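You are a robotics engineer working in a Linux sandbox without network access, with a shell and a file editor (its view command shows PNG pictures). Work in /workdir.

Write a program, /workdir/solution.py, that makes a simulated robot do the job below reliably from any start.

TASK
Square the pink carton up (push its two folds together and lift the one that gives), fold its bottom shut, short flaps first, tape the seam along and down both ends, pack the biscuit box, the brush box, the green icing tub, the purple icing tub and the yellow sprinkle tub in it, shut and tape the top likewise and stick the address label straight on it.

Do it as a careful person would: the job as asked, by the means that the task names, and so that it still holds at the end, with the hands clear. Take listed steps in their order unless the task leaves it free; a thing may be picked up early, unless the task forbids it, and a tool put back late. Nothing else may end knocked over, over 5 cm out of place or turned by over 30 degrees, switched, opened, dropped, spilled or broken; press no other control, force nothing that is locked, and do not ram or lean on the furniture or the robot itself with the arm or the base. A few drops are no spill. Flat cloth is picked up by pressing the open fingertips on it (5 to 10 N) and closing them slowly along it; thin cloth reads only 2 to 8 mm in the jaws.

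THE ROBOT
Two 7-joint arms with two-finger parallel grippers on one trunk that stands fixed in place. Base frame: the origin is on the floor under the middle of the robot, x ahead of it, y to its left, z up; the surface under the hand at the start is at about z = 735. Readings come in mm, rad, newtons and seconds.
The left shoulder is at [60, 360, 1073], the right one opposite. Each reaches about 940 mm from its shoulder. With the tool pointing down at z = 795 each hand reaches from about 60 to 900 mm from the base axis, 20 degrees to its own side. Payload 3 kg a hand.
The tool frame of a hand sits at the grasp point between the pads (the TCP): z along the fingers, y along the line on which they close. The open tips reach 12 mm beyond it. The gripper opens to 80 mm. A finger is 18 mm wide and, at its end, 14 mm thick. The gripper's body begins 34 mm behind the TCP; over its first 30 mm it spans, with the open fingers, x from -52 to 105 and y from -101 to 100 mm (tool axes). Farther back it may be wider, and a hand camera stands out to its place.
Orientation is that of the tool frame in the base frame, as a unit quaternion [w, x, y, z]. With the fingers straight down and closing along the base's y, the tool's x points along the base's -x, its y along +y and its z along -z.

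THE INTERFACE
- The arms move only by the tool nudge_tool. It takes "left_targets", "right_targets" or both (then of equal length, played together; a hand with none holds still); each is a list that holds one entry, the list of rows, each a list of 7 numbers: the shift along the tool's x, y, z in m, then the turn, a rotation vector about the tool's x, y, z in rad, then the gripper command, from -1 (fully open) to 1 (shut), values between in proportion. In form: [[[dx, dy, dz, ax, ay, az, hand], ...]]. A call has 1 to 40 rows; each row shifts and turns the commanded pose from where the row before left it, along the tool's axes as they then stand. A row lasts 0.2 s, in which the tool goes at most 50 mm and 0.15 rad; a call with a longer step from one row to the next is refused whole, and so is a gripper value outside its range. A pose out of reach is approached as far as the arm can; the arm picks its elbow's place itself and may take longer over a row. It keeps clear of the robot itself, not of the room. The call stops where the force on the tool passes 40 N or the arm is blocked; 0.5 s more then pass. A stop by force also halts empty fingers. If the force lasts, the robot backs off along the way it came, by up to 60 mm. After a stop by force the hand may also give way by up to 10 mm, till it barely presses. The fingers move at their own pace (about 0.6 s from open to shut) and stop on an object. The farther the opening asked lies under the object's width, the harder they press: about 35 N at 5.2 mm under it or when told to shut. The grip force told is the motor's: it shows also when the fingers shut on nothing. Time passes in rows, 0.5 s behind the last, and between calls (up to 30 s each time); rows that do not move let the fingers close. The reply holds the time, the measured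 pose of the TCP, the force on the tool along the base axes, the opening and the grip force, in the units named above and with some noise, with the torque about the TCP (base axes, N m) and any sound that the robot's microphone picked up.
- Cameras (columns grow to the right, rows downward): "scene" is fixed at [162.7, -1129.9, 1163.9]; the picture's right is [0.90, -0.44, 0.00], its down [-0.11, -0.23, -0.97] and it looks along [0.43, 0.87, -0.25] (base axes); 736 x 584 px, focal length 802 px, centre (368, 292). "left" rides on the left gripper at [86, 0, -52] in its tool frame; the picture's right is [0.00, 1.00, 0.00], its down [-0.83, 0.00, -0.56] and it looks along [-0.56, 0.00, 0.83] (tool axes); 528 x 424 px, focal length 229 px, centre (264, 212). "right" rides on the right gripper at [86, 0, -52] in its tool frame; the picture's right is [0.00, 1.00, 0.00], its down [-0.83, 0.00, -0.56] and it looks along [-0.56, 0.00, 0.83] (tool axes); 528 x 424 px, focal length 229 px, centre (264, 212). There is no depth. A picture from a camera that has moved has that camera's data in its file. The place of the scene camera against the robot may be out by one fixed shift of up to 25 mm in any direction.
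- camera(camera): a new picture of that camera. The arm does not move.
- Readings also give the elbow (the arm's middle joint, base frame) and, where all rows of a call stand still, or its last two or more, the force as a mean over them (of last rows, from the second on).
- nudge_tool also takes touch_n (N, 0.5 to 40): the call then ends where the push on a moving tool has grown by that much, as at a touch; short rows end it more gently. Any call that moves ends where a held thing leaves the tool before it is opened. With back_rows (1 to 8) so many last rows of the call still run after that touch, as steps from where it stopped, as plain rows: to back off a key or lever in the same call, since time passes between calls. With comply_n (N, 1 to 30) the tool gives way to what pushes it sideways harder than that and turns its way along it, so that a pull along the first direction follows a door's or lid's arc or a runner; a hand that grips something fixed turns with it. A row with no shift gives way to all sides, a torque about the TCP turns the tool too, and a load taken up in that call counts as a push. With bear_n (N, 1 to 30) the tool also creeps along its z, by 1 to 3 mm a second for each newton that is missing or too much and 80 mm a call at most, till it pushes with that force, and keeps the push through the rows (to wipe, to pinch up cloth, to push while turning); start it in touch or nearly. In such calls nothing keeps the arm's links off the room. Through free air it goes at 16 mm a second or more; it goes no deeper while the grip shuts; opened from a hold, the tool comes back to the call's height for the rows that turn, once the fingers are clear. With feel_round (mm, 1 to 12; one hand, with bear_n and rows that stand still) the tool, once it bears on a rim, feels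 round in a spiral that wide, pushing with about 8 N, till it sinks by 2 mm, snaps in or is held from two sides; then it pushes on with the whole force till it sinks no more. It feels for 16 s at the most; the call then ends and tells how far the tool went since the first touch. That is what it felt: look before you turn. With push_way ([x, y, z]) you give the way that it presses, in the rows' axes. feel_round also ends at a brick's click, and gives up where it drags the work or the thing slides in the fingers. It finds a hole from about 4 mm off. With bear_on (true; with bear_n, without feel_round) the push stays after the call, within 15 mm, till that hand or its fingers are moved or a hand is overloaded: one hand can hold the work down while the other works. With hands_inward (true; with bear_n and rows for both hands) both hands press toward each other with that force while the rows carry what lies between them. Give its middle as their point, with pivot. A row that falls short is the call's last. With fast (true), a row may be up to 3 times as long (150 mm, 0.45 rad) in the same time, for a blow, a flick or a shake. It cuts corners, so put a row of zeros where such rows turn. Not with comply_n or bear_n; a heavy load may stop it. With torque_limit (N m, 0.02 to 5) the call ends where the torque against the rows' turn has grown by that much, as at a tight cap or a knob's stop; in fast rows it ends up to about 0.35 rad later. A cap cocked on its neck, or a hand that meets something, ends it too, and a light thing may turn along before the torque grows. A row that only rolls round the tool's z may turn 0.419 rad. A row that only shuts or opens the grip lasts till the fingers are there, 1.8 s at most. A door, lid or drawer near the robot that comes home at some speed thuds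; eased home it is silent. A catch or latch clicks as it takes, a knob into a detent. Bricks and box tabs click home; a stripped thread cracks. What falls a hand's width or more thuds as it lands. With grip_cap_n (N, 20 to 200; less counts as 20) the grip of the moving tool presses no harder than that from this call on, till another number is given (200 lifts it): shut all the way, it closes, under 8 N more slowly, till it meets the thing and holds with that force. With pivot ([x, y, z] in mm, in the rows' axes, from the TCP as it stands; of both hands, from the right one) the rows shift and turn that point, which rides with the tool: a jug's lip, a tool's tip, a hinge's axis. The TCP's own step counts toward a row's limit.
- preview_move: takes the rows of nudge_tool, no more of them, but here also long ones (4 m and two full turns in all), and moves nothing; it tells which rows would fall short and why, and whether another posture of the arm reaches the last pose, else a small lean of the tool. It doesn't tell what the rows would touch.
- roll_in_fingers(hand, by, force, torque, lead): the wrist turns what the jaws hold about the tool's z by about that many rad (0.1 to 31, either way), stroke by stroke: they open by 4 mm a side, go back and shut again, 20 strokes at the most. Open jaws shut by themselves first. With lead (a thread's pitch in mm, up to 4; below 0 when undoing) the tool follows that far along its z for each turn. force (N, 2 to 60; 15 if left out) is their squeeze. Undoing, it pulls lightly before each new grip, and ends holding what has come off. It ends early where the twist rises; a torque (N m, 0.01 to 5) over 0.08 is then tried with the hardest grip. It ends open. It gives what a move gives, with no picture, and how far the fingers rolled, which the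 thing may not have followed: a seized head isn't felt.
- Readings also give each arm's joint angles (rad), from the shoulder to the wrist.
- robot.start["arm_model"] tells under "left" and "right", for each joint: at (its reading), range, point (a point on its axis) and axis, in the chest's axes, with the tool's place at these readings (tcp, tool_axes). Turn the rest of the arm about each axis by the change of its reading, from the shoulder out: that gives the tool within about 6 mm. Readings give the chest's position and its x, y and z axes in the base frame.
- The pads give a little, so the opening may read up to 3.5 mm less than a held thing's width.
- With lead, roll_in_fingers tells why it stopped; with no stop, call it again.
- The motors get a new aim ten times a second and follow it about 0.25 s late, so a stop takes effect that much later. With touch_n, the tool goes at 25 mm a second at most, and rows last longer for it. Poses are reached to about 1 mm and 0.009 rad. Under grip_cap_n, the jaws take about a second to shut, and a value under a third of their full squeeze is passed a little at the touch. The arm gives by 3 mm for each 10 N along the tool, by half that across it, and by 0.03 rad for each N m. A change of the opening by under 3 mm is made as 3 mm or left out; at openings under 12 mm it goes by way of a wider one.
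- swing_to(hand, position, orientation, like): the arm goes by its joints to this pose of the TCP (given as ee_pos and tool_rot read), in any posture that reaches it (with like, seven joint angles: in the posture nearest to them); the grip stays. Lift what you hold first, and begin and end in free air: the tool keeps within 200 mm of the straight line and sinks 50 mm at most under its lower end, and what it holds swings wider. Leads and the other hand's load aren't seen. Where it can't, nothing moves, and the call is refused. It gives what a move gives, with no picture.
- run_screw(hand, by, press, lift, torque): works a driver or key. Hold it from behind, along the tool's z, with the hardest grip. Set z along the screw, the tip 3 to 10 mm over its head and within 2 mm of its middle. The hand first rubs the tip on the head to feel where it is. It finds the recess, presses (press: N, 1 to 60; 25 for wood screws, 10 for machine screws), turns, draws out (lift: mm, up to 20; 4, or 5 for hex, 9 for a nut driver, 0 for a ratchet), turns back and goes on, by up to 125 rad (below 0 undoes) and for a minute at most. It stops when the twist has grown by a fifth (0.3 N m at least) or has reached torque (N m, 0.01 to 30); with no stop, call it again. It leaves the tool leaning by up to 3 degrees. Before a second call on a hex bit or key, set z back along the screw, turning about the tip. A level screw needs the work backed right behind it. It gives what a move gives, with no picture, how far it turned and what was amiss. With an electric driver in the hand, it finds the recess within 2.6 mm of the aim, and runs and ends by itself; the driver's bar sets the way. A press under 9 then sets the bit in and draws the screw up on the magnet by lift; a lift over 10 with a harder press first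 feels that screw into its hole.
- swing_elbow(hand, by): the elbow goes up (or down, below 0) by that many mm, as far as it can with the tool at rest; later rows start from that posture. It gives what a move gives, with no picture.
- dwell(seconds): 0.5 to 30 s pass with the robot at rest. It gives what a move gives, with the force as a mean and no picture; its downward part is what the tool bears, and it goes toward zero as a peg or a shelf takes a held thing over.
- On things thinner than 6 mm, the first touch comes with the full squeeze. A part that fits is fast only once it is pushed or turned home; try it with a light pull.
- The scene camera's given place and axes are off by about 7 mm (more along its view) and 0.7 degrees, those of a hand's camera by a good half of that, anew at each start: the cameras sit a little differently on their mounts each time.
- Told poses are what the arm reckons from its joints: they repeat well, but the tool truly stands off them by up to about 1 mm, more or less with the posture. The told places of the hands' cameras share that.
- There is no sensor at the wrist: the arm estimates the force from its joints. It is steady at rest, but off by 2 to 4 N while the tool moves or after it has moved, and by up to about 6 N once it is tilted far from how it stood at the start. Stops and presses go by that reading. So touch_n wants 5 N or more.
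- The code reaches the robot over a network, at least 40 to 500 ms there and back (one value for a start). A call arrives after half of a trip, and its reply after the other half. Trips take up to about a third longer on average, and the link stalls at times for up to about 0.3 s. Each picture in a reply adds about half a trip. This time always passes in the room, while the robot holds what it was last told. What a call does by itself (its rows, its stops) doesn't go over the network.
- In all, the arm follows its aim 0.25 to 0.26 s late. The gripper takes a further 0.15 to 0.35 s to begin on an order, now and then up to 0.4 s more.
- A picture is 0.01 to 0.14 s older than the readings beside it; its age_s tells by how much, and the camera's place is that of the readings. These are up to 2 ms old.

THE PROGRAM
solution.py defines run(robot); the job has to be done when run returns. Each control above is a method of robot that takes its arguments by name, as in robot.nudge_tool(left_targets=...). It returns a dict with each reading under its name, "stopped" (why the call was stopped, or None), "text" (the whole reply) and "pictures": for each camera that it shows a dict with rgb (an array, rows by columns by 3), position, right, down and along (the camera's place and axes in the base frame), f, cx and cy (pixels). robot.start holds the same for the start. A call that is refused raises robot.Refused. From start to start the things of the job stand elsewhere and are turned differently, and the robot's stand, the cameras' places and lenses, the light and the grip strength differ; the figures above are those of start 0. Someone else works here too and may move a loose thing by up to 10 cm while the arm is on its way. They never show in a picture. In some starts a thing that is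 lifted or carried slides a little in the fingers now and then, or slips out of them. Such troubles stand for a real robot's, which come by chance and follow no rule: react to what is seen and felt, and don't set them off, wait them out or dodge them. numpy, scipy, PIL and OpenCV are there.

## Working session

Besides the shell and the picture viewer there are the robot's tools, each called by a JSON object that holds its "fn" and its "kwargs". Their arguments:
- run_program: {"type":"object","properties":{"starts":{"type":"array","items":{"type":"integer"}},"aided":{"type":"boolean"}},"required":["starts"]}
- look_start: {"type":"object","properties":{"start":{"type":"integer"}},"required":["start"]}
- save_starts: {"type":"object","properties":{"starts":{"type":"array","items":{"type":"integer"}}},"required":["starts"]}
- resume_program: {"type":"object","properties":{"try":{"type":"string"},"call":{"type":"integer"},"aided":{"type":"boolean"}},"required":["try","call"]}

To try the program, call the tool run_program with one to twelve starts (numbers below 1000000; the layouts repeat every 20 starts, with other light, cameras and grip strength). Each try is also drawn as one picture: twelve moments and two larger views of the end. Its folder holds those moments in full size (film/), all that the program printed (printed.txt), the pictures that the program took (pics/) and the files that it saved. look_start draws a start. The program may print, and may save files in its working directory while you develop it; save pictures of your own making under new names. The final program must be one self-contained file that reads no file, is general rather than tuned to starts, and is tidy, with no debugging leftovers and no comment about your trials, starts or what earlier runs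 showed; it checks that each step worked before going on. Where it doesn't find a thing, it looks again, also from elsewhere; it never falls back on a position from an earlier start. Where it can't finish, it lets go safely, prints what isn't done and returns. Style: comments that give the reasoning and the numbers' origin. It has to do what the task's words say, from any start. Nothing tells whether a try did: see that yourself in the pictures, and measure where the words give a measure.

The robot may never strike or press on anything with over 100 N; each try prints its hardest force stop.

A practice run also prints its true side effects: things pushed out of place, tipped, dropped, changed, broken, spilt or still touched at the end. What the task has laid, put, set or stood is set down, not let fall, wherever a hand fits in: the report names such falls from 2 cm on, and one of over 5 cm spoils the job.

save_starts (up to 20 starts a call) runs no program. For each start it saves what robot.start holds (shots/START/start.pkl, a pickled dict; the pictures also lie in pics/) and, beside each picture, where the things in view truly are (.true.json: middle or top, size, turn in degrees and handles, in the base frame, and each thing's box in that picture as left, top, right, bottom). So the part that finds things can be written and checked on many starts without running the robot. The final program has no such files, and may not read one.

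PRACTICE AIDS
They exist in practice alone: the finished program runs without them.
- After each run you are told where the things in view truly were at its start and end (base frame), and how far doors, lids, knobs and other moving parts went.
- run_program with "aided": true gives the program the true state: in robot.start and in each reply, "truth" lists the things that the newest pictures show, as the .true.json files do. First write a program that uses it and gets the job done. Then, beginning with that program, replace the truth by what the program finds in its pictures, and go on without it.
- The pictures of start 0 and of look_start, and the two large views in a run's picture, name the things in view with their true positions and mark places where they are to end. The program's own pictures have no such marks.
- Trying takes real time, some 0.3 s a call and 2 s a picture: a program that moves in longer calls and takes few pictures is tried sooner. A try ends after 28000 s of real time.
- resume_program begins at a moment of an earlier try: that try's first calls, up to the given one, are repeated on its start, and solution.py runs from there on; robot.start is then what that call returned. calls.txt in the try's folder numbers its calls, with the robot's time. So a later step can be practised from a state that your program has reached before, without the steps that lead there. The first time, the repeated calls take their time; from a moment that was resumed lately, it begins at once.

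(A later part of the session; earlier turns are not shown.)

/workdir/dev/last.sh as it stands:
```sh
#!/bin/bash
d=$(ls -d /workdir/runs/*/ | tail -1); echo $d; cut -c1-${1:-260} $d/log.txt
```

```bash
cd /workdir; dev/last.sh 190
```

```text
/workdir/runs/050_start4/
{'biscuit box': (765.0, 119.0, -30.0, 52.5, 26.0, 769.0), 'brush box': (735.0, -85.0, -105.0, 70.0, 17.0, 755.0), 'green icing tub': (747.0, -213.0, -69.0, 24.0, 24.0, 771.0), 'purple icing 
box [454.1 -10.2 911.5] 75.0 tilt 90 z 861.0 bbf=0.0 bw=89.5 fbf=0.0 lbf=0.0 lw=90.5 rbf=-0.0 rw=90.5
ready left 0.53 [-0.02, -0.4, 0.46, 2.49, 0.21, 1.02, 0.04]
ready right 0.53 [0.03, -0.31, 0.33, 2.44, 0.12, 1.01, 0.54]
box [454.1 -10.2 911.5] 75.0 tilt 90 z 861.0 bbf=0.0 bw=89.5 fbf=0.0 lbf=0.0 lw=90.5 rbf=-0.0 rtf=-0.0 rw=90.5
 #10 t=67.3 L[438.  104.5 964.6] F[-0.3  0.2  1.2] w40.0 g0 | R[ 470.2 -123.4  964.7] F[ 1.4 -0.8  1.8] w40.0 g0
 #11 t=69.8 L[438.3 104.8 964.6] F[-0.1  0.5  0.7] w3.1 g24 | R[ 470.2 -123.6  964.8] F[ 1.5 -1.6  1.7] w3.1 g24
box [453.   -9.4 911.5] 75.0 tilt 90 z 861.0 bbf=0.0 bw=89.7 fbf=0.0 lbf=0.6 ltf=0.0 lw=90.3 rbf=0.1 rw=90.3
 #13 t=73.1 L[444.9  67.  964.5] F[-1.3  1.2 -0.3] w3.1 g24 | R[ 534.7 -146.2  964.7] F[ 0.5 -1.2  0.5] w3.1 g24
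box [488.5 -40.3 911.5] 90.0 tilt 90 z 861.0 bbf=0.0 bw=90.2 fbf=0.0 lbf=0.7 ltf=0.0 lw=89.8 rbf=0.0 rw=89.8
box [488.5 -38.2 911.5] 91.0 tilt 90 z 861.0 bbf=0.0 bw=90.4 fbf=0.0 lbf=0.8 ltf=0.0 lw=89.6 rbf=0.1 rw=89.6
box [488.5 -38.2 911.5] 91.0 tilt 90 z 861.0 bbf=0.0 bw=90.4 fbf=0.0 lbf=0.8 ltf=0.0 lw=89.6 rbf=0.1 rw=89.6
ready left 0.15 [-0.43, 1.04, 1.5, 1.5, -0.86, 1.64, -2.07]
ready right 0.15 [0.68, -0.47, 0.04, 2.66, -0.16, 0.79, 0.81]
box [488.5 -38.2 911.5] 91.0 tilt 90 z 861.0 bbf=0.0 bw=90.4 fbf=0.0 ftf=-0.1 lbf=0.8 lw=89.6 rbf=0.1 rw=89.6
box [487.5 -38.9 911.5] 92.0 tilt 90 z 861.0 bbf=-45.4 btf=0.7 bw=92.0 fbf=-45.0 lbf=0.8 lw=88.0 rbf=0.1 rw=88.0
ready left 0.36 [-0.25, -0.3, 0.63, 2.41, 0.46, 0.94, -1.44]
ready right 0.36 [0.29, -0.28, -0.06, 2.45, 0.23, 0.94, -1.51]
box [487.5 -38.9 911.5] 92.0 tilt 90 z 861.0 bbf=-45.4 bw=92.0 fbf=-45.0 lbf=0.8 ltf=0.0 lw=88.0 rbf=0.1 rw=88.0
box [485.5 -40.  911.5] 93.0 tilt 90 z 861.0 bbf=-45.3 bw=92.3 fbf=-45.0 lbf=91.6 ltf=0.0 lw=87.7 rbf=91.9 rw=87.7
ready left -0.12 [-0.43, 0.95, 1.46, 1.5, -0.94, 1.52, -2.08]
ready right -0.12 [0.94, -0.56, -0.18, 2.6, -0.11, 1.1, 0.79]
box [485.5 -40.  911.5] 93.0 tilt 90 z 861.0 bbf=-45.3 bw=92.3 fbf=-45.0 ftf=0.8 lbf=91.6 lw=87.7 rbf=91.9 rw=87.7
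ready left 0.71 [0.07, -0.42, 0.06, 2.33, 0.03, 1.24, 0.12]
ready right 0.71 [0.24, -0.42, -0.09, 2.33, -0.04, 1.24, 0.18]
ready right 0.23 [-0.12, -0.38, 0.11, 2.77, 0.3, 0.37, -0.43]
gripped #51 t=175.8 L[ 479.9  300.2 1140. ] F[ 0.6  0.6 -1.2] w79.5 g0 | R[ 500.  -373.7  764.8] F[2.9 2.1 4.9] w22.1 g24
box [484.5 -38.4 911.5] 93.0 tilt 90 z 861.0 bbf=46.8 fbf=49.0 lbf=91.6 lw=87.4 rbf=91.8 rtf=-0.0 rw=87.4
ready left 0.10 [-0.02, -0.12, -0.09, 1.88, -0.01, 1.39, -0.11]
   >> swing_to refused: it found no way there; nothing moved
ready right 0.28 [0.05, -0.71, 0.04, 2.68, -1.33, 0.02, -1.78]
ready left 0.32 [0.57, -0.13, 0.04, 2.17, 0.17, 1.0, -0.99]
 #59 t=194.8 L[482.4  36.5 929.4] F[-0.4 -0.5 12.3] w78.1 g0 | R[ 494.8 -238.8 1230.3] F[ 1.4  1.1 -2.4] w21.8 g24
 #61 t=199.9 L[480.1  48.4 928.3] F[-1.4  0.1 17.4] w55.4 g0 | R[ 494.7 -238.8 1230.4] F[ 1.6 -1.5 -4.4] w21.8 g24
box [483.5 -38.3 911.5] 93.0 tilt 90 z 861.0 bbf=90.3 bw=92.5 fbf=90.4 lbf=91.6 ltf=0.0 lw=87.5 rbf=91.8
  cmd [-150.  -50.    0.] is [-148.8  -49.9   -1. ] tq 0.03 F [ 1.6 -0.8 -4.3] w 21.8 L [-2.5 -0.3 15.8] {}
  cmd [-124.  -50.    0.] is [-123.7  -50.    -0.8] tq 0.10 F [ 1.5 -1.6 -2.6] w 21.8 L [-1.8 -1.  16.5] {}
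  cmd [-121.  -50.    0.] is [-123.3  -50.6   -0.8] tq -0.29 F [ 0.4 -3.8 -2. ] w 22.1 L [-1.8 -0.9 16.5] {}
  cmd [-118.  -50.    0.] is [-122.3  -50.6   -1.4] tq -0.53 F [ 1.4 -4.6 -1.8] w 22.1 L [-1.7 -1.3 16.4] {}
  cmd [-115.  -50.    0.] is [-119.6  -50.7   -1.4] tq -0.65 F [ 1.1 -4.3 -1.9] w 22.1 L [-1.8 -1.2 16.6] {}
  cmd [-112.  -50.    0.] is [-116.9  -50.7   -0.9] tq -0.58 F [ 0.5 -6.3 -3.2] w 22.4 L [-1.7 -0.9 16.5] {}
  cmd [-109.  -50.    0.] is [-114.3  -51.    -1.1] tq -0.58 F [ 2.  -5.7 -1.8] w 22.7 L [-1.6 -1.  16.8] {}
  cmd [-106.  -50.    0.] is [-111.6  -51.4   -1.1] tq -0.63 F [ 2.  -5.6 -3.4] w 23.0 L [-1.9 -1.  16.9] {}
  cmd [-103.  -50.    0.] is [-108.9  -50.9   -0.5] tq -0.73 F [ 1.9 -4.3 -4.1] w 23.2 L [-1.7 -1.1 17.1] {}
  cmd [-101.5  -40.     0. ] is [-106.3  -41.5   -1.7] tq -0.65 F [ 1.7 -3.7 -3.3] w 23.2 L [-1.8 -1.3 18.9] {}
  cmd [-100.  -30.    0.] is [-104.7  -31.3   -2.4] tq -0.67 F [ 0.3 -4.9 -5.2] w 23.2 L [-1.6 -0.8 19.5] {}
  cmd [-98.5 -20.    0. ] is [-102.7  -20.8   -1.9] tq -0.50 F [-0.1 -6.7 -4.1] w 23.2 L [-1.7 -0.5 20. ] {}
  cmd [-97. -10.   0.] is [-101.6  -11.    -1.3] tq -0.56 F [ 1.4 -6.  -3.6] w 23.2 L [-1.8  0.2 20.6] {}
  cmd [-100.   20.   10.] is [-96.4  20.4  -2. ] tq 0.22 F [ 1.4 -1.5 -2.9] w 22.1 L [-0.4 -0.1 18.3] {}
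  cmd [-100.    18.5   10. ] is [-96.9  19.   -2.1] tq 0.17 F [ 0.2 -0.7 -3.2] w 22.1 L [-0.6  0.  18.3] {}
  cmd [-100.   17.   10.] is [-97.   17.6  -2.1] tq 0.17 F [ 0.1 -0.1 -3.6] w 22.1 L [-0.5  0.1 18.4] {}
  cmd [-100.    15.5   10. ] is [-96.9  15.8  -2.3] tq 0.17 F [ 0.1 -0.5 -3.8] w 21.8 L [-0.5  0.  18.3] {}
  cmd [-100.   14.   10.] is [-97.5  14.1  -2.4] tq 0.19 F [ 0.1 -1.1 -3.2] w 21.8 L [-0.5  0.2 18.1] {}
  cmd [-100.    12.5   10. ] is [-97.6  12.9  -2.6] tq 0.20 F [ 0.4 -1.5 -1.6] w 21.8 L [-0.5  0.  18.2] {}
  cmd [-100.   11.   10.] is [-97.8  12.7  -2.6] tq 0.20 F [ 0.6 -1.6  3.8] w 21.8 L [-0.5  0.1 18.1] {}
  cmd [-100.     9.5   10. ] is [-97.4  12.8  -2.5] tq 0.18 F [ 0.7 -1.7  6.9] w 21.8 L [-0.5 -0.1 18.2] {}
  cmd [-100.    8.   10.] is [-97.7  12.6  -2.5] tq 0.09 F [-0.1 -0.2 10.4] w 21.8 L [-0.5  0.1 17.9] {}
  cmd [-70.   7.  10.] is [-71.1  12.4  -1.2] tq -0.12 F [ 0.8 -4.  13.5] w 22.1 L [-0.6  0.1 17.7] {}
  cmd [-40.   7.  10.] is [-40.4  12.4  -1. ] tq -0.07 F [ 0.8 -2.8 12.6] w 22.1 L [-0.7  0.2 17.5] {}
  cmd [10.  7. 10.] is [ 9.6 12.4 -0.9] tq -0.10 F [ 0.3 -1.9 10. ] w 22.1 L [-0.8  0.1 17.6] {}
box [483.5 -38.4 911.5] 93.0 tilt 90 z 861.0 bbf=90.3 bw=92.6 fbf=90.4 lbf=91.6 ltf=0.0 lw=87.4 rbf=91.8
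ready left 0.10 [-0.11, -0.12, -0.0, 1.88, -0.0, 1.39, -0.11]
  cmd [50.  7. 10.] is [49.1 12.3 -2.2] tq -0.34 F [ 0.4 -2.5 11.5] w 22.1 L [ 0.2  0.  -0.9] {}
  cmd [104.   7.  10.] is [106.9  12.6  -0.5] tq 0.23 F [ 1.3 -1.6 11.8] w 22.1 L [-0.1 -0.6 -1.2] {}
  cmd [98. 20. 72.] is [99.5 19.4 -0.2] tq 0.08 F [ 1.2 -2.2 -0.8] w 22.1 L [-1.1  1.4 -0.8] {}
box [484.5 -38.4 911.5] 93.0 tilt 90 z 861.0 bbf=53.2 bw=92.6 fbf=84.7 lbf=91.6 ltf=0.0 lw=87.4 rbf=91.7
ready left 0.07 [0.28, 0.54, 0.38, 1.45, 0.11, 1.37, -2.14]
 #100 t=284.3 L[545.6 -47.4 928.1] F[-2.2 -0.9 18.8] w79.5 g0 | R[ 469.   227.6 1021. ] F[ 1.5 -1.4 -1.7] w22.1 g24
box [490.5 -37.4 911.5] 93.0 tilt 90 z 861.0 bbf=90.4 bw=92.6 fbf=84.0 lbf=91.6 lw=87.4 rbf=91.7 rw=87.4
  cmd [128.  -9.  72.] is [129.6  -9.    0.1] tq 0.56 F [ 0.5 -1.  -3.1] w 21.8 L [-2.  -0.8 18.9] {}
  cmd [126.  -9.  72.] is [127.4  -9.4  -0.4] tq 0.61 F [ 0.1 -1.3 -1.9] w 21.8 L [-1.7 -1.  19. ] {}
  cmd [124.  -9.  72.] is [125.5  -8.8  -0.2] tq 0.50 F [ 1.5  0.1 -3.6] w 21.8 L [-1.9 -1.2 18.9] {}
  cmd [122.  -9.  72.] is [123.6  -9.3   0.1] tq 0.54 F [-0.8  0.2 -3.5] w 21.8 L [-1.8 -1.2 18.6] {}
  cmd [120.  -9.  72.] is [121.5  -9.   -0.4] tq 0.50 F [ 0.3 -0.1 -5.6] w 21.8 L [-1.8 -1.2 18.8] {}
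  cmd [118.  -9.  72.] is [119.5  -8.9  -0.4] tq 0.52 F [-0.5 -0.7 -4.9] w 21.8 L [-1.8 -1.3 18.9] {}
  cmd [116.  -9.  72.] is [119.  -10.4  -0.4] tq 0.84 F [ 1.3  2.7 -2.9] w 22.1 L [-1.7 -1.5 18.9] {}
  cmd [114.  -9.  72.] is [117.4  -9.9  -1. ] tq 0.93 F [ 0.6  1.7 -5. ] w 22.1 L [-1.8 -1.5 18.7] {}
  cmd [112.  -9.  72.] is [115.6 -10.2  -0.7] tq 0.88 F [ 1.6  2.5 -4.1] w 22.1 L [-1.5 -1.6 18.9] {}
  cmd [110.  -9.  72.] is [112.8 -10.7  -1.2] tq 0.90 F [ 0.3  4.2 -3.3] w 22.1 L [-1.9 -1.5 18.8] {}
  cmd [108.5 -18.   72. ] is [111.5 -18.5  -1.4] tq 0.81 F [-0.8  3.  -3.1] w 22.1 L [-1.4 -1.7 18.7] {}
  cmd [107. -28.  72.] is [110.7 -29.2  -1.6] tq 0.80 F [ 0.   3.3 -2.3] w 22.1 L [-1.5 -1.9 18.6] {}
  cmd [105.5 -38.   72. ] is [109.7 -38.9  -1.6] tq 0.87 F [-1.1  4.2 -2.5] w 22.1 L [-1.4 -2.  18.4] {}
  cmd [104. -48.  72.] is [108.9 -49.5  -2.2] tq 0.82 F [ 0.2  4.2 -3. ] w 22.4 L [-1.3 -2.1 18.6] {}
  cmd [114. -80.  52.] is [116.3 -79.8  -1.4] tq 0.33 F [ 0.2  0.1 -3.1] w 22.4 L [-1.8 -1.8 18.7] {}
  cmd [112. -80.  48.] is [113.7 -79.3  -0.7] tq 0.34 F [ 0.5 -0.2 -3.1] w 22.4 L [-1.6 -1.7 18.7] {}
  cmd [112. -80.  45.] is [114.7 -80.2  -1.3] tq 0.42 F [ 1.7 -0.9 -2.2] w 22.4 L [-1.7 -1.6 18.9] {}
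  cmd [112. -80.  42.] is [117.6 -80.1  -1.9] tq 0.59 F [ 1.3  5.  -1.4] w 22.4 L [-1.6 -2.1 18.8] {}
  cmd [112. -80.  39.] is [120.9 -80.5  -3.6] tq 0.69 F [ 0.3 10.4 -3.6] w 22.4 L [-0.6 -5.6 17.5] {}
  cmd [112. -80.  36.] is [121.9 -80.8  -4. ] tq 0.75 F [ 0.3 11.8 -2.4] w 22.4 L [-0.6 -8.6 15.1] {}
  cmd [150. -60.  45.] is [152.6 -59.9  -2. ] tq 0.43 F [-0.6 -1.  -3. ] w 22.4 L [-0.4 -5.9 16.2] {}
box [491.9 -50.2 911.5] 95.0 tilt 90 z 862.0 bbf=90.4 bw=87.6 fbf=52.8 lbf=91.5 lw=92.4 rbf=91.7 rw=92.4
ready left 0.10 [-0.03, -0.12, -0.08, 1.88, -0.01, 1.39, -0.11]
  cmd [-190.  130.    0.] is [-189.8  128.9    0. ] tq 0.08 F [ 0.6  0.  -2.8] w 22.1 L [ 0.2  0.9 -1. ] {}
ready right 0.24 [-0.18, -0.38, 0.17, 2.76, 0.35, 0.38, -0.46]
down #129 t=355.2 L[ 580.2  419.9 1200.1] F[ 0.3 -0.2 -0.9] w79.5 g0 | R[ 503.2 -371.9  766.6] F[ 0.7 -1.7 -2.6] w22.1 g24
ready left 0.71 [0.1, -0.42, 0.04, 2.33, 0.02, 1.24, 0.13]
ready right 0.71 [-0.01, -0.42, 0.13, 2.32, 0.06, 1.24, 0.09]
box [492.5 -39.1 911.5] 94.0 tilt 90 z 861.0 bbf=53.3 bw=92.6 fbf=52.8 lbf=91.5 lw=87.4 rbf=91.7 rw=87.4
ready left 0.43 [0.02, 0.32, -0.16, 2.5, 1.53, 1.66, 0.32]
ready left 0.71 [0.01, -0.42, 0.11, 2.32, 0.05, 1.24, 0.1]
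box [492.5 -39.1 911.5] 94.0 tilt 90 z 861.0 bbf=53.3 bw=92.6 fbf=52.8 lbf=91.5 lw=87.4 rbf=91.7 rtf=-0.0 rw=87.4
1 [(np.float64(-8.357166251931291), {'left': array([ 2.1, -1. , -1.7,  2.1, -2.9, -0.6,  1.5]), 'right': array([-1.6,  1.2,  1.6,  2.5, -0.1,  0.7, -1.4])})] [np.float64(6.9894166741378285),
-1 [(np.float64(0.47679552113887613), {'left': array([ 0.2, -0.2, -0. ,  2.6,  1.4,  1.1, -2.3]), 'right': array([ 0.1, -0.1, -0.1,  2.4,  1.2,  1.3, -2.3])})] [np.float64(6.9894166741378285
box [492.5 -39.1 911.5] 94.0 tilt 90 z 861.0 bbf=53.3 bw=92.6 fbf=52.8 lbf=91.5 lw=87.4 rbf=91.7 rtf=-0.0 rw=87.4
ready left 0.48 [0.24, -0.17, -0.04, 2.56, 1.44, 1.07, -2.29]
ready right 0.48 [0.05, -0.06, -0.1, 2.42, 1.18, 1.34, -2.34]
box [492.5 -39.1 911.5] 94.0 tilt 90 z 861.0 bbf=53.3 bw=92.6 fbf=52.8 lbf=91.5 ltf=0.0 lw=87.4 rbf=91.7 rtf=-0.0 rw=87.4
 #146 t=388.7 L[485.4  81.8 840.2] F[-4.6 14.   2.1] w79.5 g0 | R[ 501.3 -161.3  840.5] F[  4.8 -12.2   1.5] w80.1 g0
 #147 t=390.6 L[485.5  82.  854.6] F[-2.3 11.9 -1.4] w79.5 g0 | R[ 501.1 -161.3  855.2] F[  2.9 -11.9  -0.2] w80.1 g0
box [493.3 -39.2 911.5] 95.0 tilt 90 z 876.0 btf=1.2 bw=90.7 ftf=-0.6 lbf=91.5 ltf=0.0 lw=89.3 rbf=91.7 rtf=-0.0 rw=89.3
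 #151 t=402.8 L[492.2  80.5 964.9] F[-0.3 12.5 -2.1] w79.5 g0 | R[ 490.1 -163.1  965.2] F[  4.1 -11.9   0.1] w80.1 g0
{'name': 'pink carton', 'centre': [566.0, -41.0, 939.0], 'size': [210.0, 101.0, 4.0], 'yaw': -91.0, 'tilt': 89, 'foot_top_z': [887.0, 990.0]}
 #154 t=407.6 L[491.5  80.  813.4] F[-2.5 13.5  8. ] w79.5 g0 | R[ 489.8 -163.7  812.4] F[  1.1 -14.1   3.9] w80.1 g0
{'name': 'pink carton', 'centre': [566.0, -41.0, 787.0], 'size': [210.0, 101.0, 4.0], 'yaw': -91.0, 'tilt': 90, 'foot_top_z': [737.0, 838.0]}
box [646.3 -48.1 911.5] 88.0 tilt 90 z 825.0 btf=1.2 bw=92.6 ftf=-0.6 lbf=89.2 ltf=0.0 lw=87.4 rbf=89.3 rtf=-0.0 rw=87.4
ready left 0.71 [0.12, -0.42, 0.02, 2.33, 0.01, 1.24, 0.14]
ready right 0.71 [0.11, -0.42, 0.03, 2.33, 0.01, 1.24, 0.13]
box [646.3 -48.1 911.5] 88.0 tilt 90 z 825.0 btf=1.2 bw=92.6 ftf=-0.6 ltf=0.0 lw=87.4 rbf=89.3 rtf=-0.0 rw=87.4
```

```bash
cd /workdir; ls; ls src dev runs | head -150; wc -l src/*
```

```text
__pycache__
dev
pics
runs
shots
solution.py
src
start0
v
dev:
b.sh
e1.py
e10.py
e11.py
e12.py
e13.py
e14.py
e15.py
e16.py
e17.py
e18.py
e2.py
e20.py
e21.py
e3.py
e4.py
e5.py
e6.py
e7.py
e8.py
e9.py
flap0.py
gun0.py
kin.py
kin2.py
last.sh
lib0.py
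maps.py
model0.py
mont.py
move0.py
off.py
off2.py
pic.sh
plan0.py
rect.py
scan1.py
stand0.py
truths.py

runs:
002_start0
003_start0
004_start18
005_start4
006_start4
007_start4
008_start4
009_start4
010_start4
011_start4
012_start4
013_start4
014_start4
015_start2
016_start4
017_start4
018_start4
019_start4
020_start4
021_start4
022_start4
023_start4
024_start4
025_start4
026_start4
027_start4
028_start4
029_start4
030_start4
031_start4
032_start4
033_start4
034_start4
035_start4
036_start4
037_start4
038_start4
039_start4
040_start4
041_start4
042_start4
043_start4
044_start4
045_start4
046_start4
047_start4
048_start4
049_start4
050_start4

src:
a_base.py
b_arm.py
c_things.py
d_truth.py
f_flaps.py
g_carry.py
h_tape.py
z_dev.py
   88 src/a_base.py
  240 src/b_arm.py
   36 src/c_things.py
   31 src/d_truth.py
   77 src/f_flaps.py
   79 src/g_carry.py
  115 src/h_tape.py
   42 src/z_dev.py
  708 total
```

```bash
cd /workdir; cat src/a_base.py src/b_arm.py
```

```text
import re
from collections import Counter

import cv2
import numpy as np
from scipy.spatial.transform import Rotation

X, Y, Z = np.eye(3)
DOWN = np.diag([-1.0, 1.0, -1.0])      # tool axes with the fingers straight down
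HANDS = ('left', 'right')


class Trouble(Exception):
    """A step has not gone as meant; whoever catches this looks again before going on."""


# ---------------------------------------------------------------- geometry
# Lengths are mm and angles degrees. A pose is (position, matrix of axes); a way is a list of poses.

def vec(*v):
    return np.array(v, float)


def unit(v):
    return np.asarray(v, float) / np.linalg.norm(v)


def sind(a):
    return np.sin(np.radians(a))


def cosd(a):
    return np.cos(np.radians(a))


def heading(v):
    return np.degrees(np.arctan2(v[1], v[0]))


def wrap(angle, period=360):
    return (angle + period / 2) % period - period / 2


def rot(axis, angle):
    return Rotation.from_rotvec(unit(axis) * np.radians(angle)).as_matrix()


def frame(z, x):
    """Axes with this z, and with their x as near to the given one as can be."""
    z = unit(z)
    x = unit(x - z * np.dot(x, z))
    return np.column_stack([x, np.cross(z, x), z])


def shifted(pose, by):
    return pose[0] + by, pose[1]


def steps_between(a, b, step, turn):
    """How many steps of at most `step` mm and `turn` rad lead from one pose to the other."""
    angle = Rotation.from_matrix(a[1].T @ b[1]).magnitude()
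    return int(max(1, np.ceil(max(np.linalg.norm(b[0] - a[0]) / step, angle / turn) - 1e-6)))


def between(a, b, n):
    spin = Rotation.from_matrix(a[1].T @ b[1]).as_rotvec()
    return [(a[0] + (b[0] - a[0]) * k, a[1] @ Rotation.from_rotvec(spin * k).as_matrix())
            for k in np.arange(1, n + 1) / n]


def filled(ways, step, turn):
    """The hands' ways (of equal length) with poses put in between, still in step with each other."""
    out = {hand: [way[0]] for hand, way in ways.items()}
    for k in range(1, len(next(iter(ways.values())))):
        n = max(steps_between(way[k - 1], way[k], step, turn) for way in ways.values())
        for hand, way in ways.items():
            out[hand] += between(way[k - 1], way[k], n)
    return out


def part(ways, start, stop=None):
    return {hand: way[start:stop] for hand, way in ways.items()}


def paired(moments):
    """A list of (left pose, right pose) as the two hands' ways."""
    return {hand: [m[i] for m in moments] for i, hand in enumerate(HANDS)}


# ---------------------------------------------------------------- the arms

class Arm:
    """One arm's kinematics from robot.start['arm_model'], for many postures at once."""

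    # Balls (x, y, z, radius; tool axes) that wrap the gripper's body, its camera and the wrist.
    HAND = np.array([[0, y, -66, 33] for y in (-72, -36, 0, 36, 72)] + [[0, y, -110, 28] for y in (-62, 62)]
                    + [[86, 0, -52, 20], [55, 0, -78, 12], [-36, 0, -66, 18]]
                    + [[0, 0, -115, 44], [0, 0, -160, 46], [0, 0, -207, 52], [0, 0, -240, 46]], float)
    LINK_RADII = vec(65, 70, 60, 58, 36, 50, 55)       # upper arm, elbow, then along the forearm

    def __init__(self, model, chest, side):
        self.side = side
        self.zero, self.limits = np.array(model['at']), np.array(model['range'])
        self.points, self.axes = np.array(model['point']) + chest, np.array([unit(a) for a in model['axis']])
        self.tcp, self.tool = np.array(model['tcp']) + chest, np.array(model['tool_axes']).T
        self.cross = np.array([np.cross(np.eye(3), a) for a in self.axes])
        self.load = np.zeros((0, 4))                   # balls round what the hand holds

    def forward(self, q):
        d = (q - self.zero)[:, :, None, None]
        turns = np.eye(3) + np.sin(d) * self.cross + (1 - np.cos(d)) * (self.cross @ self.cross)
        R, t = np.tile(np.eye(3), (len(q), 1, 1)), np.zeros((len(q), 3))
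        points, axes = np.empty((len(q), 7, 3)), np.empty((len(q), 7, 3))
        for i in range(7):
            points[:, i], axes[:, i] = R @ self.points[i] + t, R @ self.axes[i]
            R = R @ turns[:, i]
            t = points[:, i] - R @ self.points[i]
        return R @ self.tcp + t, R @ self.tool, points, axes

    def inverse(self, pose, q, rounds=3):
        """Damped least-motion steps toward the pose, as the robot takes them; also the error left."""
        for k in range(rounds + 1):
            p, R, points, axes = self.forward(q)
            e = np.hstack([(pose[0] - p) / 300, Rotation.from_matrix(pose[1] @ R.transpose(0, 2, 1)).as_rotvec()])
            error = np.abs(e).max(1)
            if k == rounds or error.max() < 2e-3:
                return q, error
            J = np.concatenate([np.cross(axes, p[:, None] - points) / 300, axes], 2)
            dq = (J @ np.linalg.solve(J.transpose(0, 2, 1) @ J + 1e-3 * np.eye(6), e[..., None]))[..., 0]
            q = np.clip(q + dq * np.minimum(1, 0.4 / (np.abs(dq).max(1, keepdims=True) + 1e-9)), *self.limits.T)

    def postures(self, pose, now):
        """Distinct postures that reach the pose, from seeds near the present one and spread widely."""
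        rng = np.random.default_rng(0)
        q = rng.uniform([-1.0, -0.6, -1.0, 1.2, -2.3, -0.3, -3.4], [1.4, 1.0, 1.0, 2.8, 2.3, 2.8, 1.9], (90, 7))
        q[0], q[1:20] = now, now + rng.normal(0, 0.3, (19, 7))
        q, error = self.inverse(pose, np.clip(q, *self.limits.T), 40)
        kept = []
        for one in q[error < 3e-3]:
            if all(np.abs(one - other).max() > 0.12 for other in kept):
                kept.append(one)
        return np.array(kept).reshape(-1, 7)

    def follow(self, q, way):
        track = []
        for pose in way:
            q, error = self.inverse(pose, q)
            track.append((q, error))
        return map(np.array, zip(*track))

    def balls(self, q):
        """Balls (x, y, z, radius) round the links (the first 7), the gripper (the next 10), the wrist and the load."""
        p, R, points, axes = self.forward(q.reshape(-1, 7))
        elbow, wrist, beam = points[:, 3], points[:, 4], -self.side * 80 * axes[:, 5]
        forearm = 384 * np.sign(np.sum(axes[:, 4] * (wrist - elbow), 1, keepdims=True)) * axes[:, 4]
        links = np.stack([(points[:, 1] + 2 * points[:, 2]) / 3, elbow, wrist - 0.8 * forearm, wrist - 0.55 * forearm,
                          wrist - 0.28 * forearm + beam, wrist + beam, wrist], 1)
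        carried = np.vstack([self.HAND, self.load])
        middles = np.concatenate([links, p[:, None] + carried[:, :3] @ R.transpose(0, 2, 1)], 1)
        radii = np.broadcast_to(np.r_[self.LINK_RADII, carried[:, 3]][:, None], (*middles.shape[:2], 1))
        return np.concatenate([middles, radii], 2).reshape(*q.shape[:-1], -1, 4)


def gap_between(a, b):
    """Least gap between two arms' balls. Gripper against gripper is left out: those are placed on purpose."""
    a, b = a[..., :, None, :], b[..., None, :, :]
    gaps = np.linalg.norm(a[..., :3] - b[..., :3], axis=-1) - a[..., 3] - b[..., 3]
    gaps[..., 7:17, 7:17] = np.inf
    return gaps.min((-1, -2))


def gap_to_blocks(balls, blocks):
    """Least gap to the work top and to blocks that stand on it (x, y, yaw, half length, half width, top)."""
    x, y, z, r = np.moveaxis(balls, -1, 0)
    gaps = z - TABLE
    for bx, by, yaw, length, width, top in blocks:
        along, across = (x - bx) * cosd(yaw) + (y - by) * sind(yaw), (y - by) * cosd(yaw) - (x - bx) * sind(yaw)
        outside = np.maximum([np.abs(along) - length, np.abs(across) - width, z - top], 0)
        gaps = np.minimum(gaps, np.linalg.norm(outside, axis=0))
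    return (gaps - r).min(-1)


def hand_balls(way):
    return np.array([np.c_[p + Arm.HAND[:, :3] @ R.T, Arm.HAND[:, 3]] for p, R in way]).reshape(-1, 4)


def gap_to_room(balls, blocks):
    """Least gap to the wall on the left, to the trunk and, for the links, to what stands on the work top."""
    x, y, _, r = np.moveaxis(balls, -1, 0)
    return np.minimum((np.minimum(535 - y, np.hypot(x + 20, y) - 150) - r).min(-1), gap_to_blocks(balls[..., :7, :], blocks))


def plan(arms, now, ways, blocks, stay=(), alone=False):
    """Postures to begin the ways in, best first, as (score, {hand: joint angles}).

    The robot keeps its posture along rows, so the start has to suit the whole way. The score is the
    least of: room to the joints' limits in rad, gaps in 100 mm, and a penalty for poses out of reach.
    Hands in `stay` keep the posture they have; with `alone` the other arm will be out of the way.
    """
    ways, found = filled(ways, 40, 0.15), {}
    for hand, arm in arms.items():
        if hand not in ways:
            found[hand] = now[hand][None], np.ones(1), np.zeros(1), arm.balls(now[hand][None])[None]
            continue
        q = now[hand][None] if hand in stay else arm.postures(ways[hand][0], now[hand])
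        if not len(q):
            return []
        track, error = arm.follow(q, ways[hand])
        balls = arm.balls(track)
        room = np.minimum(track - arm.limits[:, 0], arm.limits[:, 1] - track).min((0, 2))
        score = np.min([room - 10 * np.maximum(error.max(0) - 0.01, 0), gap_to_room(balls, blocks).min(0) / 100,
                        (balls[:, :, 1, 2].min(0) - 1050) / 300], 0)
        # A short swing, a smooth track and an upright elbow are liked.
        cost = (0.02 * np.linalg.norm(q - now[hand], axis=1) + 0.03 * np.abs(track[:, :, [0, 2]]).mean((0, 2))
                + 0.1 * np.abs(np.diff(track, axis=0, append=track[-1:])).max((0, 2)))
        best = np.argsort(cost - np.minimum(score, 0.35))[:12]
        found[hand] = q[best], score[best], cost[best], balls[::2, best]
    (ql, sl, cl, bl), (qr, sr, cr, br) = found['left'], found['right']
    score = np.minimum(sl[:, None], sr)
    if not alone:
        score = np.minimum(score, gap_between(bl[:, :, None], br[:, None]).min(0) / 100)
    merit = np.minimum(score, 0.3) + (0.3 * np.minimum(sl, 0.35) - cl)[:, None] + 0.3 * np.minimum(sr, 0.35) - cr
    order = zip(*np.unravel_index(np.argsort(-merit, axis=None), merit.shape))
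    return [(score[i, j], {'left': ql[i], 'right': qr[j]}) for i, j in order]


class Bot:
    """The robot, moved by poses in the base frame."""

    HOME = {'left': (vec(480, 300, 1140), DOWN), 'right': (vec(480, -300, 1140), DOWN)}

    def __init__(self, robot):
        self.robot, self.reading, self.heard = robot, dict(robot.start), Counter()
        chest = np.array(robot.start['chest position'])
        self.arms = {hand: Arm(robot.start['arm_model'][hand], chest, side) for hand, side in zip(HANDS, (1, -1))}
        self.aim = {hand: self.pose(hand) for hand in HANDS}
        self.blocks = {}                               # what stands about, by name
        self.opening = {hand: 0 if self.get(hand, 'grip_force') > 5 else min(self.get(hand, 'grip_width'), 80)
                        for hand in HANDS}

    def get(self, hand, what):
        return np.array(self.reading[f'{hand}_{what}'], float)

    def pose(self, hand):
        w, x, y, z = self.get(hand, 'tool_rot')
        return self.get(hand, 'ee_pos'), Rotation.from_quat([x, y, z, w]).as_matrix()

    def call(self, control, **arguments):
        try:
            reply = getattr(self.robot, control)(**arguments)
        except self.robot.Refused as refusal:
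            raise Trouble(f'{control} refused: {refusal}')
        self.reading.update(reply)
        for sounds in re.findall(r'heard: (.*)', reply['text']):
            self.heard.update(sounds.split(', '))
        return reply

    def go(self, ways, step=40, turn=0.13, still=0, jaws=None, **options):
        """Follows the ways by rows of at most `step` mm and `turn` rad, then rests for `still` rows.

        Returns True where a touch that was asked for ended the move; any other stop is a Trouble.
        """
        ways = filled({hand: [self.aim[hand], *way] for hand, way in ways.items()}, step, turn)
        rows = {}
        for hand, way in ways.items():
            way += way[-1:] * still
            if jaws is not None:
                self.opening[hand] = jaws
            rows[hand] = [[*map(float, R.T @ (q - p) / 1000), *map(float, Rotation.from_matrix(R.T @ Q).as_rotvec()),
                           float(1 - self.opening[hand] / 40)] for (p, R), (q, Q) in zip(way, way[1:])]
        for i in range(0, len(rows[hand]), 40):
            reply = self.call('nudge_tool', **{f'{hand}_targets': [rows[hand][i:i + 40]] for hand in ways}, **options)
            if reply['stopped'] or 'out of reach' in reply['text']:
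                self.aim.update({hand: self.pose(hand) for hand in ways})
                if reply['stopped'] and 'touch_n' in options:
                    return True
                raise Trouble(reply['stopped'] or 'a pose was out of reach')
        self.aim.update({hand: way[-1] for hand, way in ways.items()})
        return False

    def move(self, hand, *way, **how):
        return self.go({hand: way}, **how)

    def shift(self, hand, by, **how):
        return self.move(hand, shifted(self.aim[hand], by), **how)

    def jaws(self, hand, opening, still=4, **options):
        self.move(hand, self.aim[hand], jaws=opening, still=still, **options)

    def dwell(self, seconds):
        self.call('dwell', seconds=seconds)

    def options(self, ways, **how):
        return plan(self.arms, {hand: self.get(hand, 'joint angles') for hand in HANDS}, ways,
                    list(self.blocks.values()), **how)

    def ready(self, ways, jaws=None, stay=(), alone=False):
        """Swings to the first poses of the ways, in postures that suit the whole of them."""
        options = self.options(ways, stay=stay, alone=alone)
        movers = [hand for hand in ways if hand not in stay]
        if jaws is not None and any(self.opening[hand] != jaws for hand in movers):
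            self.go({hand: [self.aim[hand]] for hand in movers}, jaws=jaws)
        for hand in movers:
            for score, posture in options[:20]:
                if self.swing(hand, ways[hand][0], posture[hand]):
                    break
            else:
                raise Trouble(f'the {hand} arm finds no way to its place')
            debug('ready', hand, f'{score:.2f}', np.round(posture[hand], 2).tolist())
            options = [o for o in options if np.array_equal(o[1][hand], posture[hand])]

    def swing(self, hand, pose, posture):
        x, y, z, w = map(float, Rotation.from_matrix(pose[1]).as_quat())
        try:
            reply = self.call('swing_to', hand=hand, position=pose[0].tolist(), orientation=[w, x, y, z],
                              like=posture.tolist())
        except Trouble:
            return False
        self.aim[hand] = self.pose(hand)
        if reply['stopped']:
            raise Trouble(reply['stopped'])
        return True

    def home(self, *hands):
        for hand in hands or HANDS:
            if np.linalg.norm(self.aim[hand][0] - self.HOME[hand][0]) > 5:
                self.ready({hand: [self.HOME[hand]]})
```

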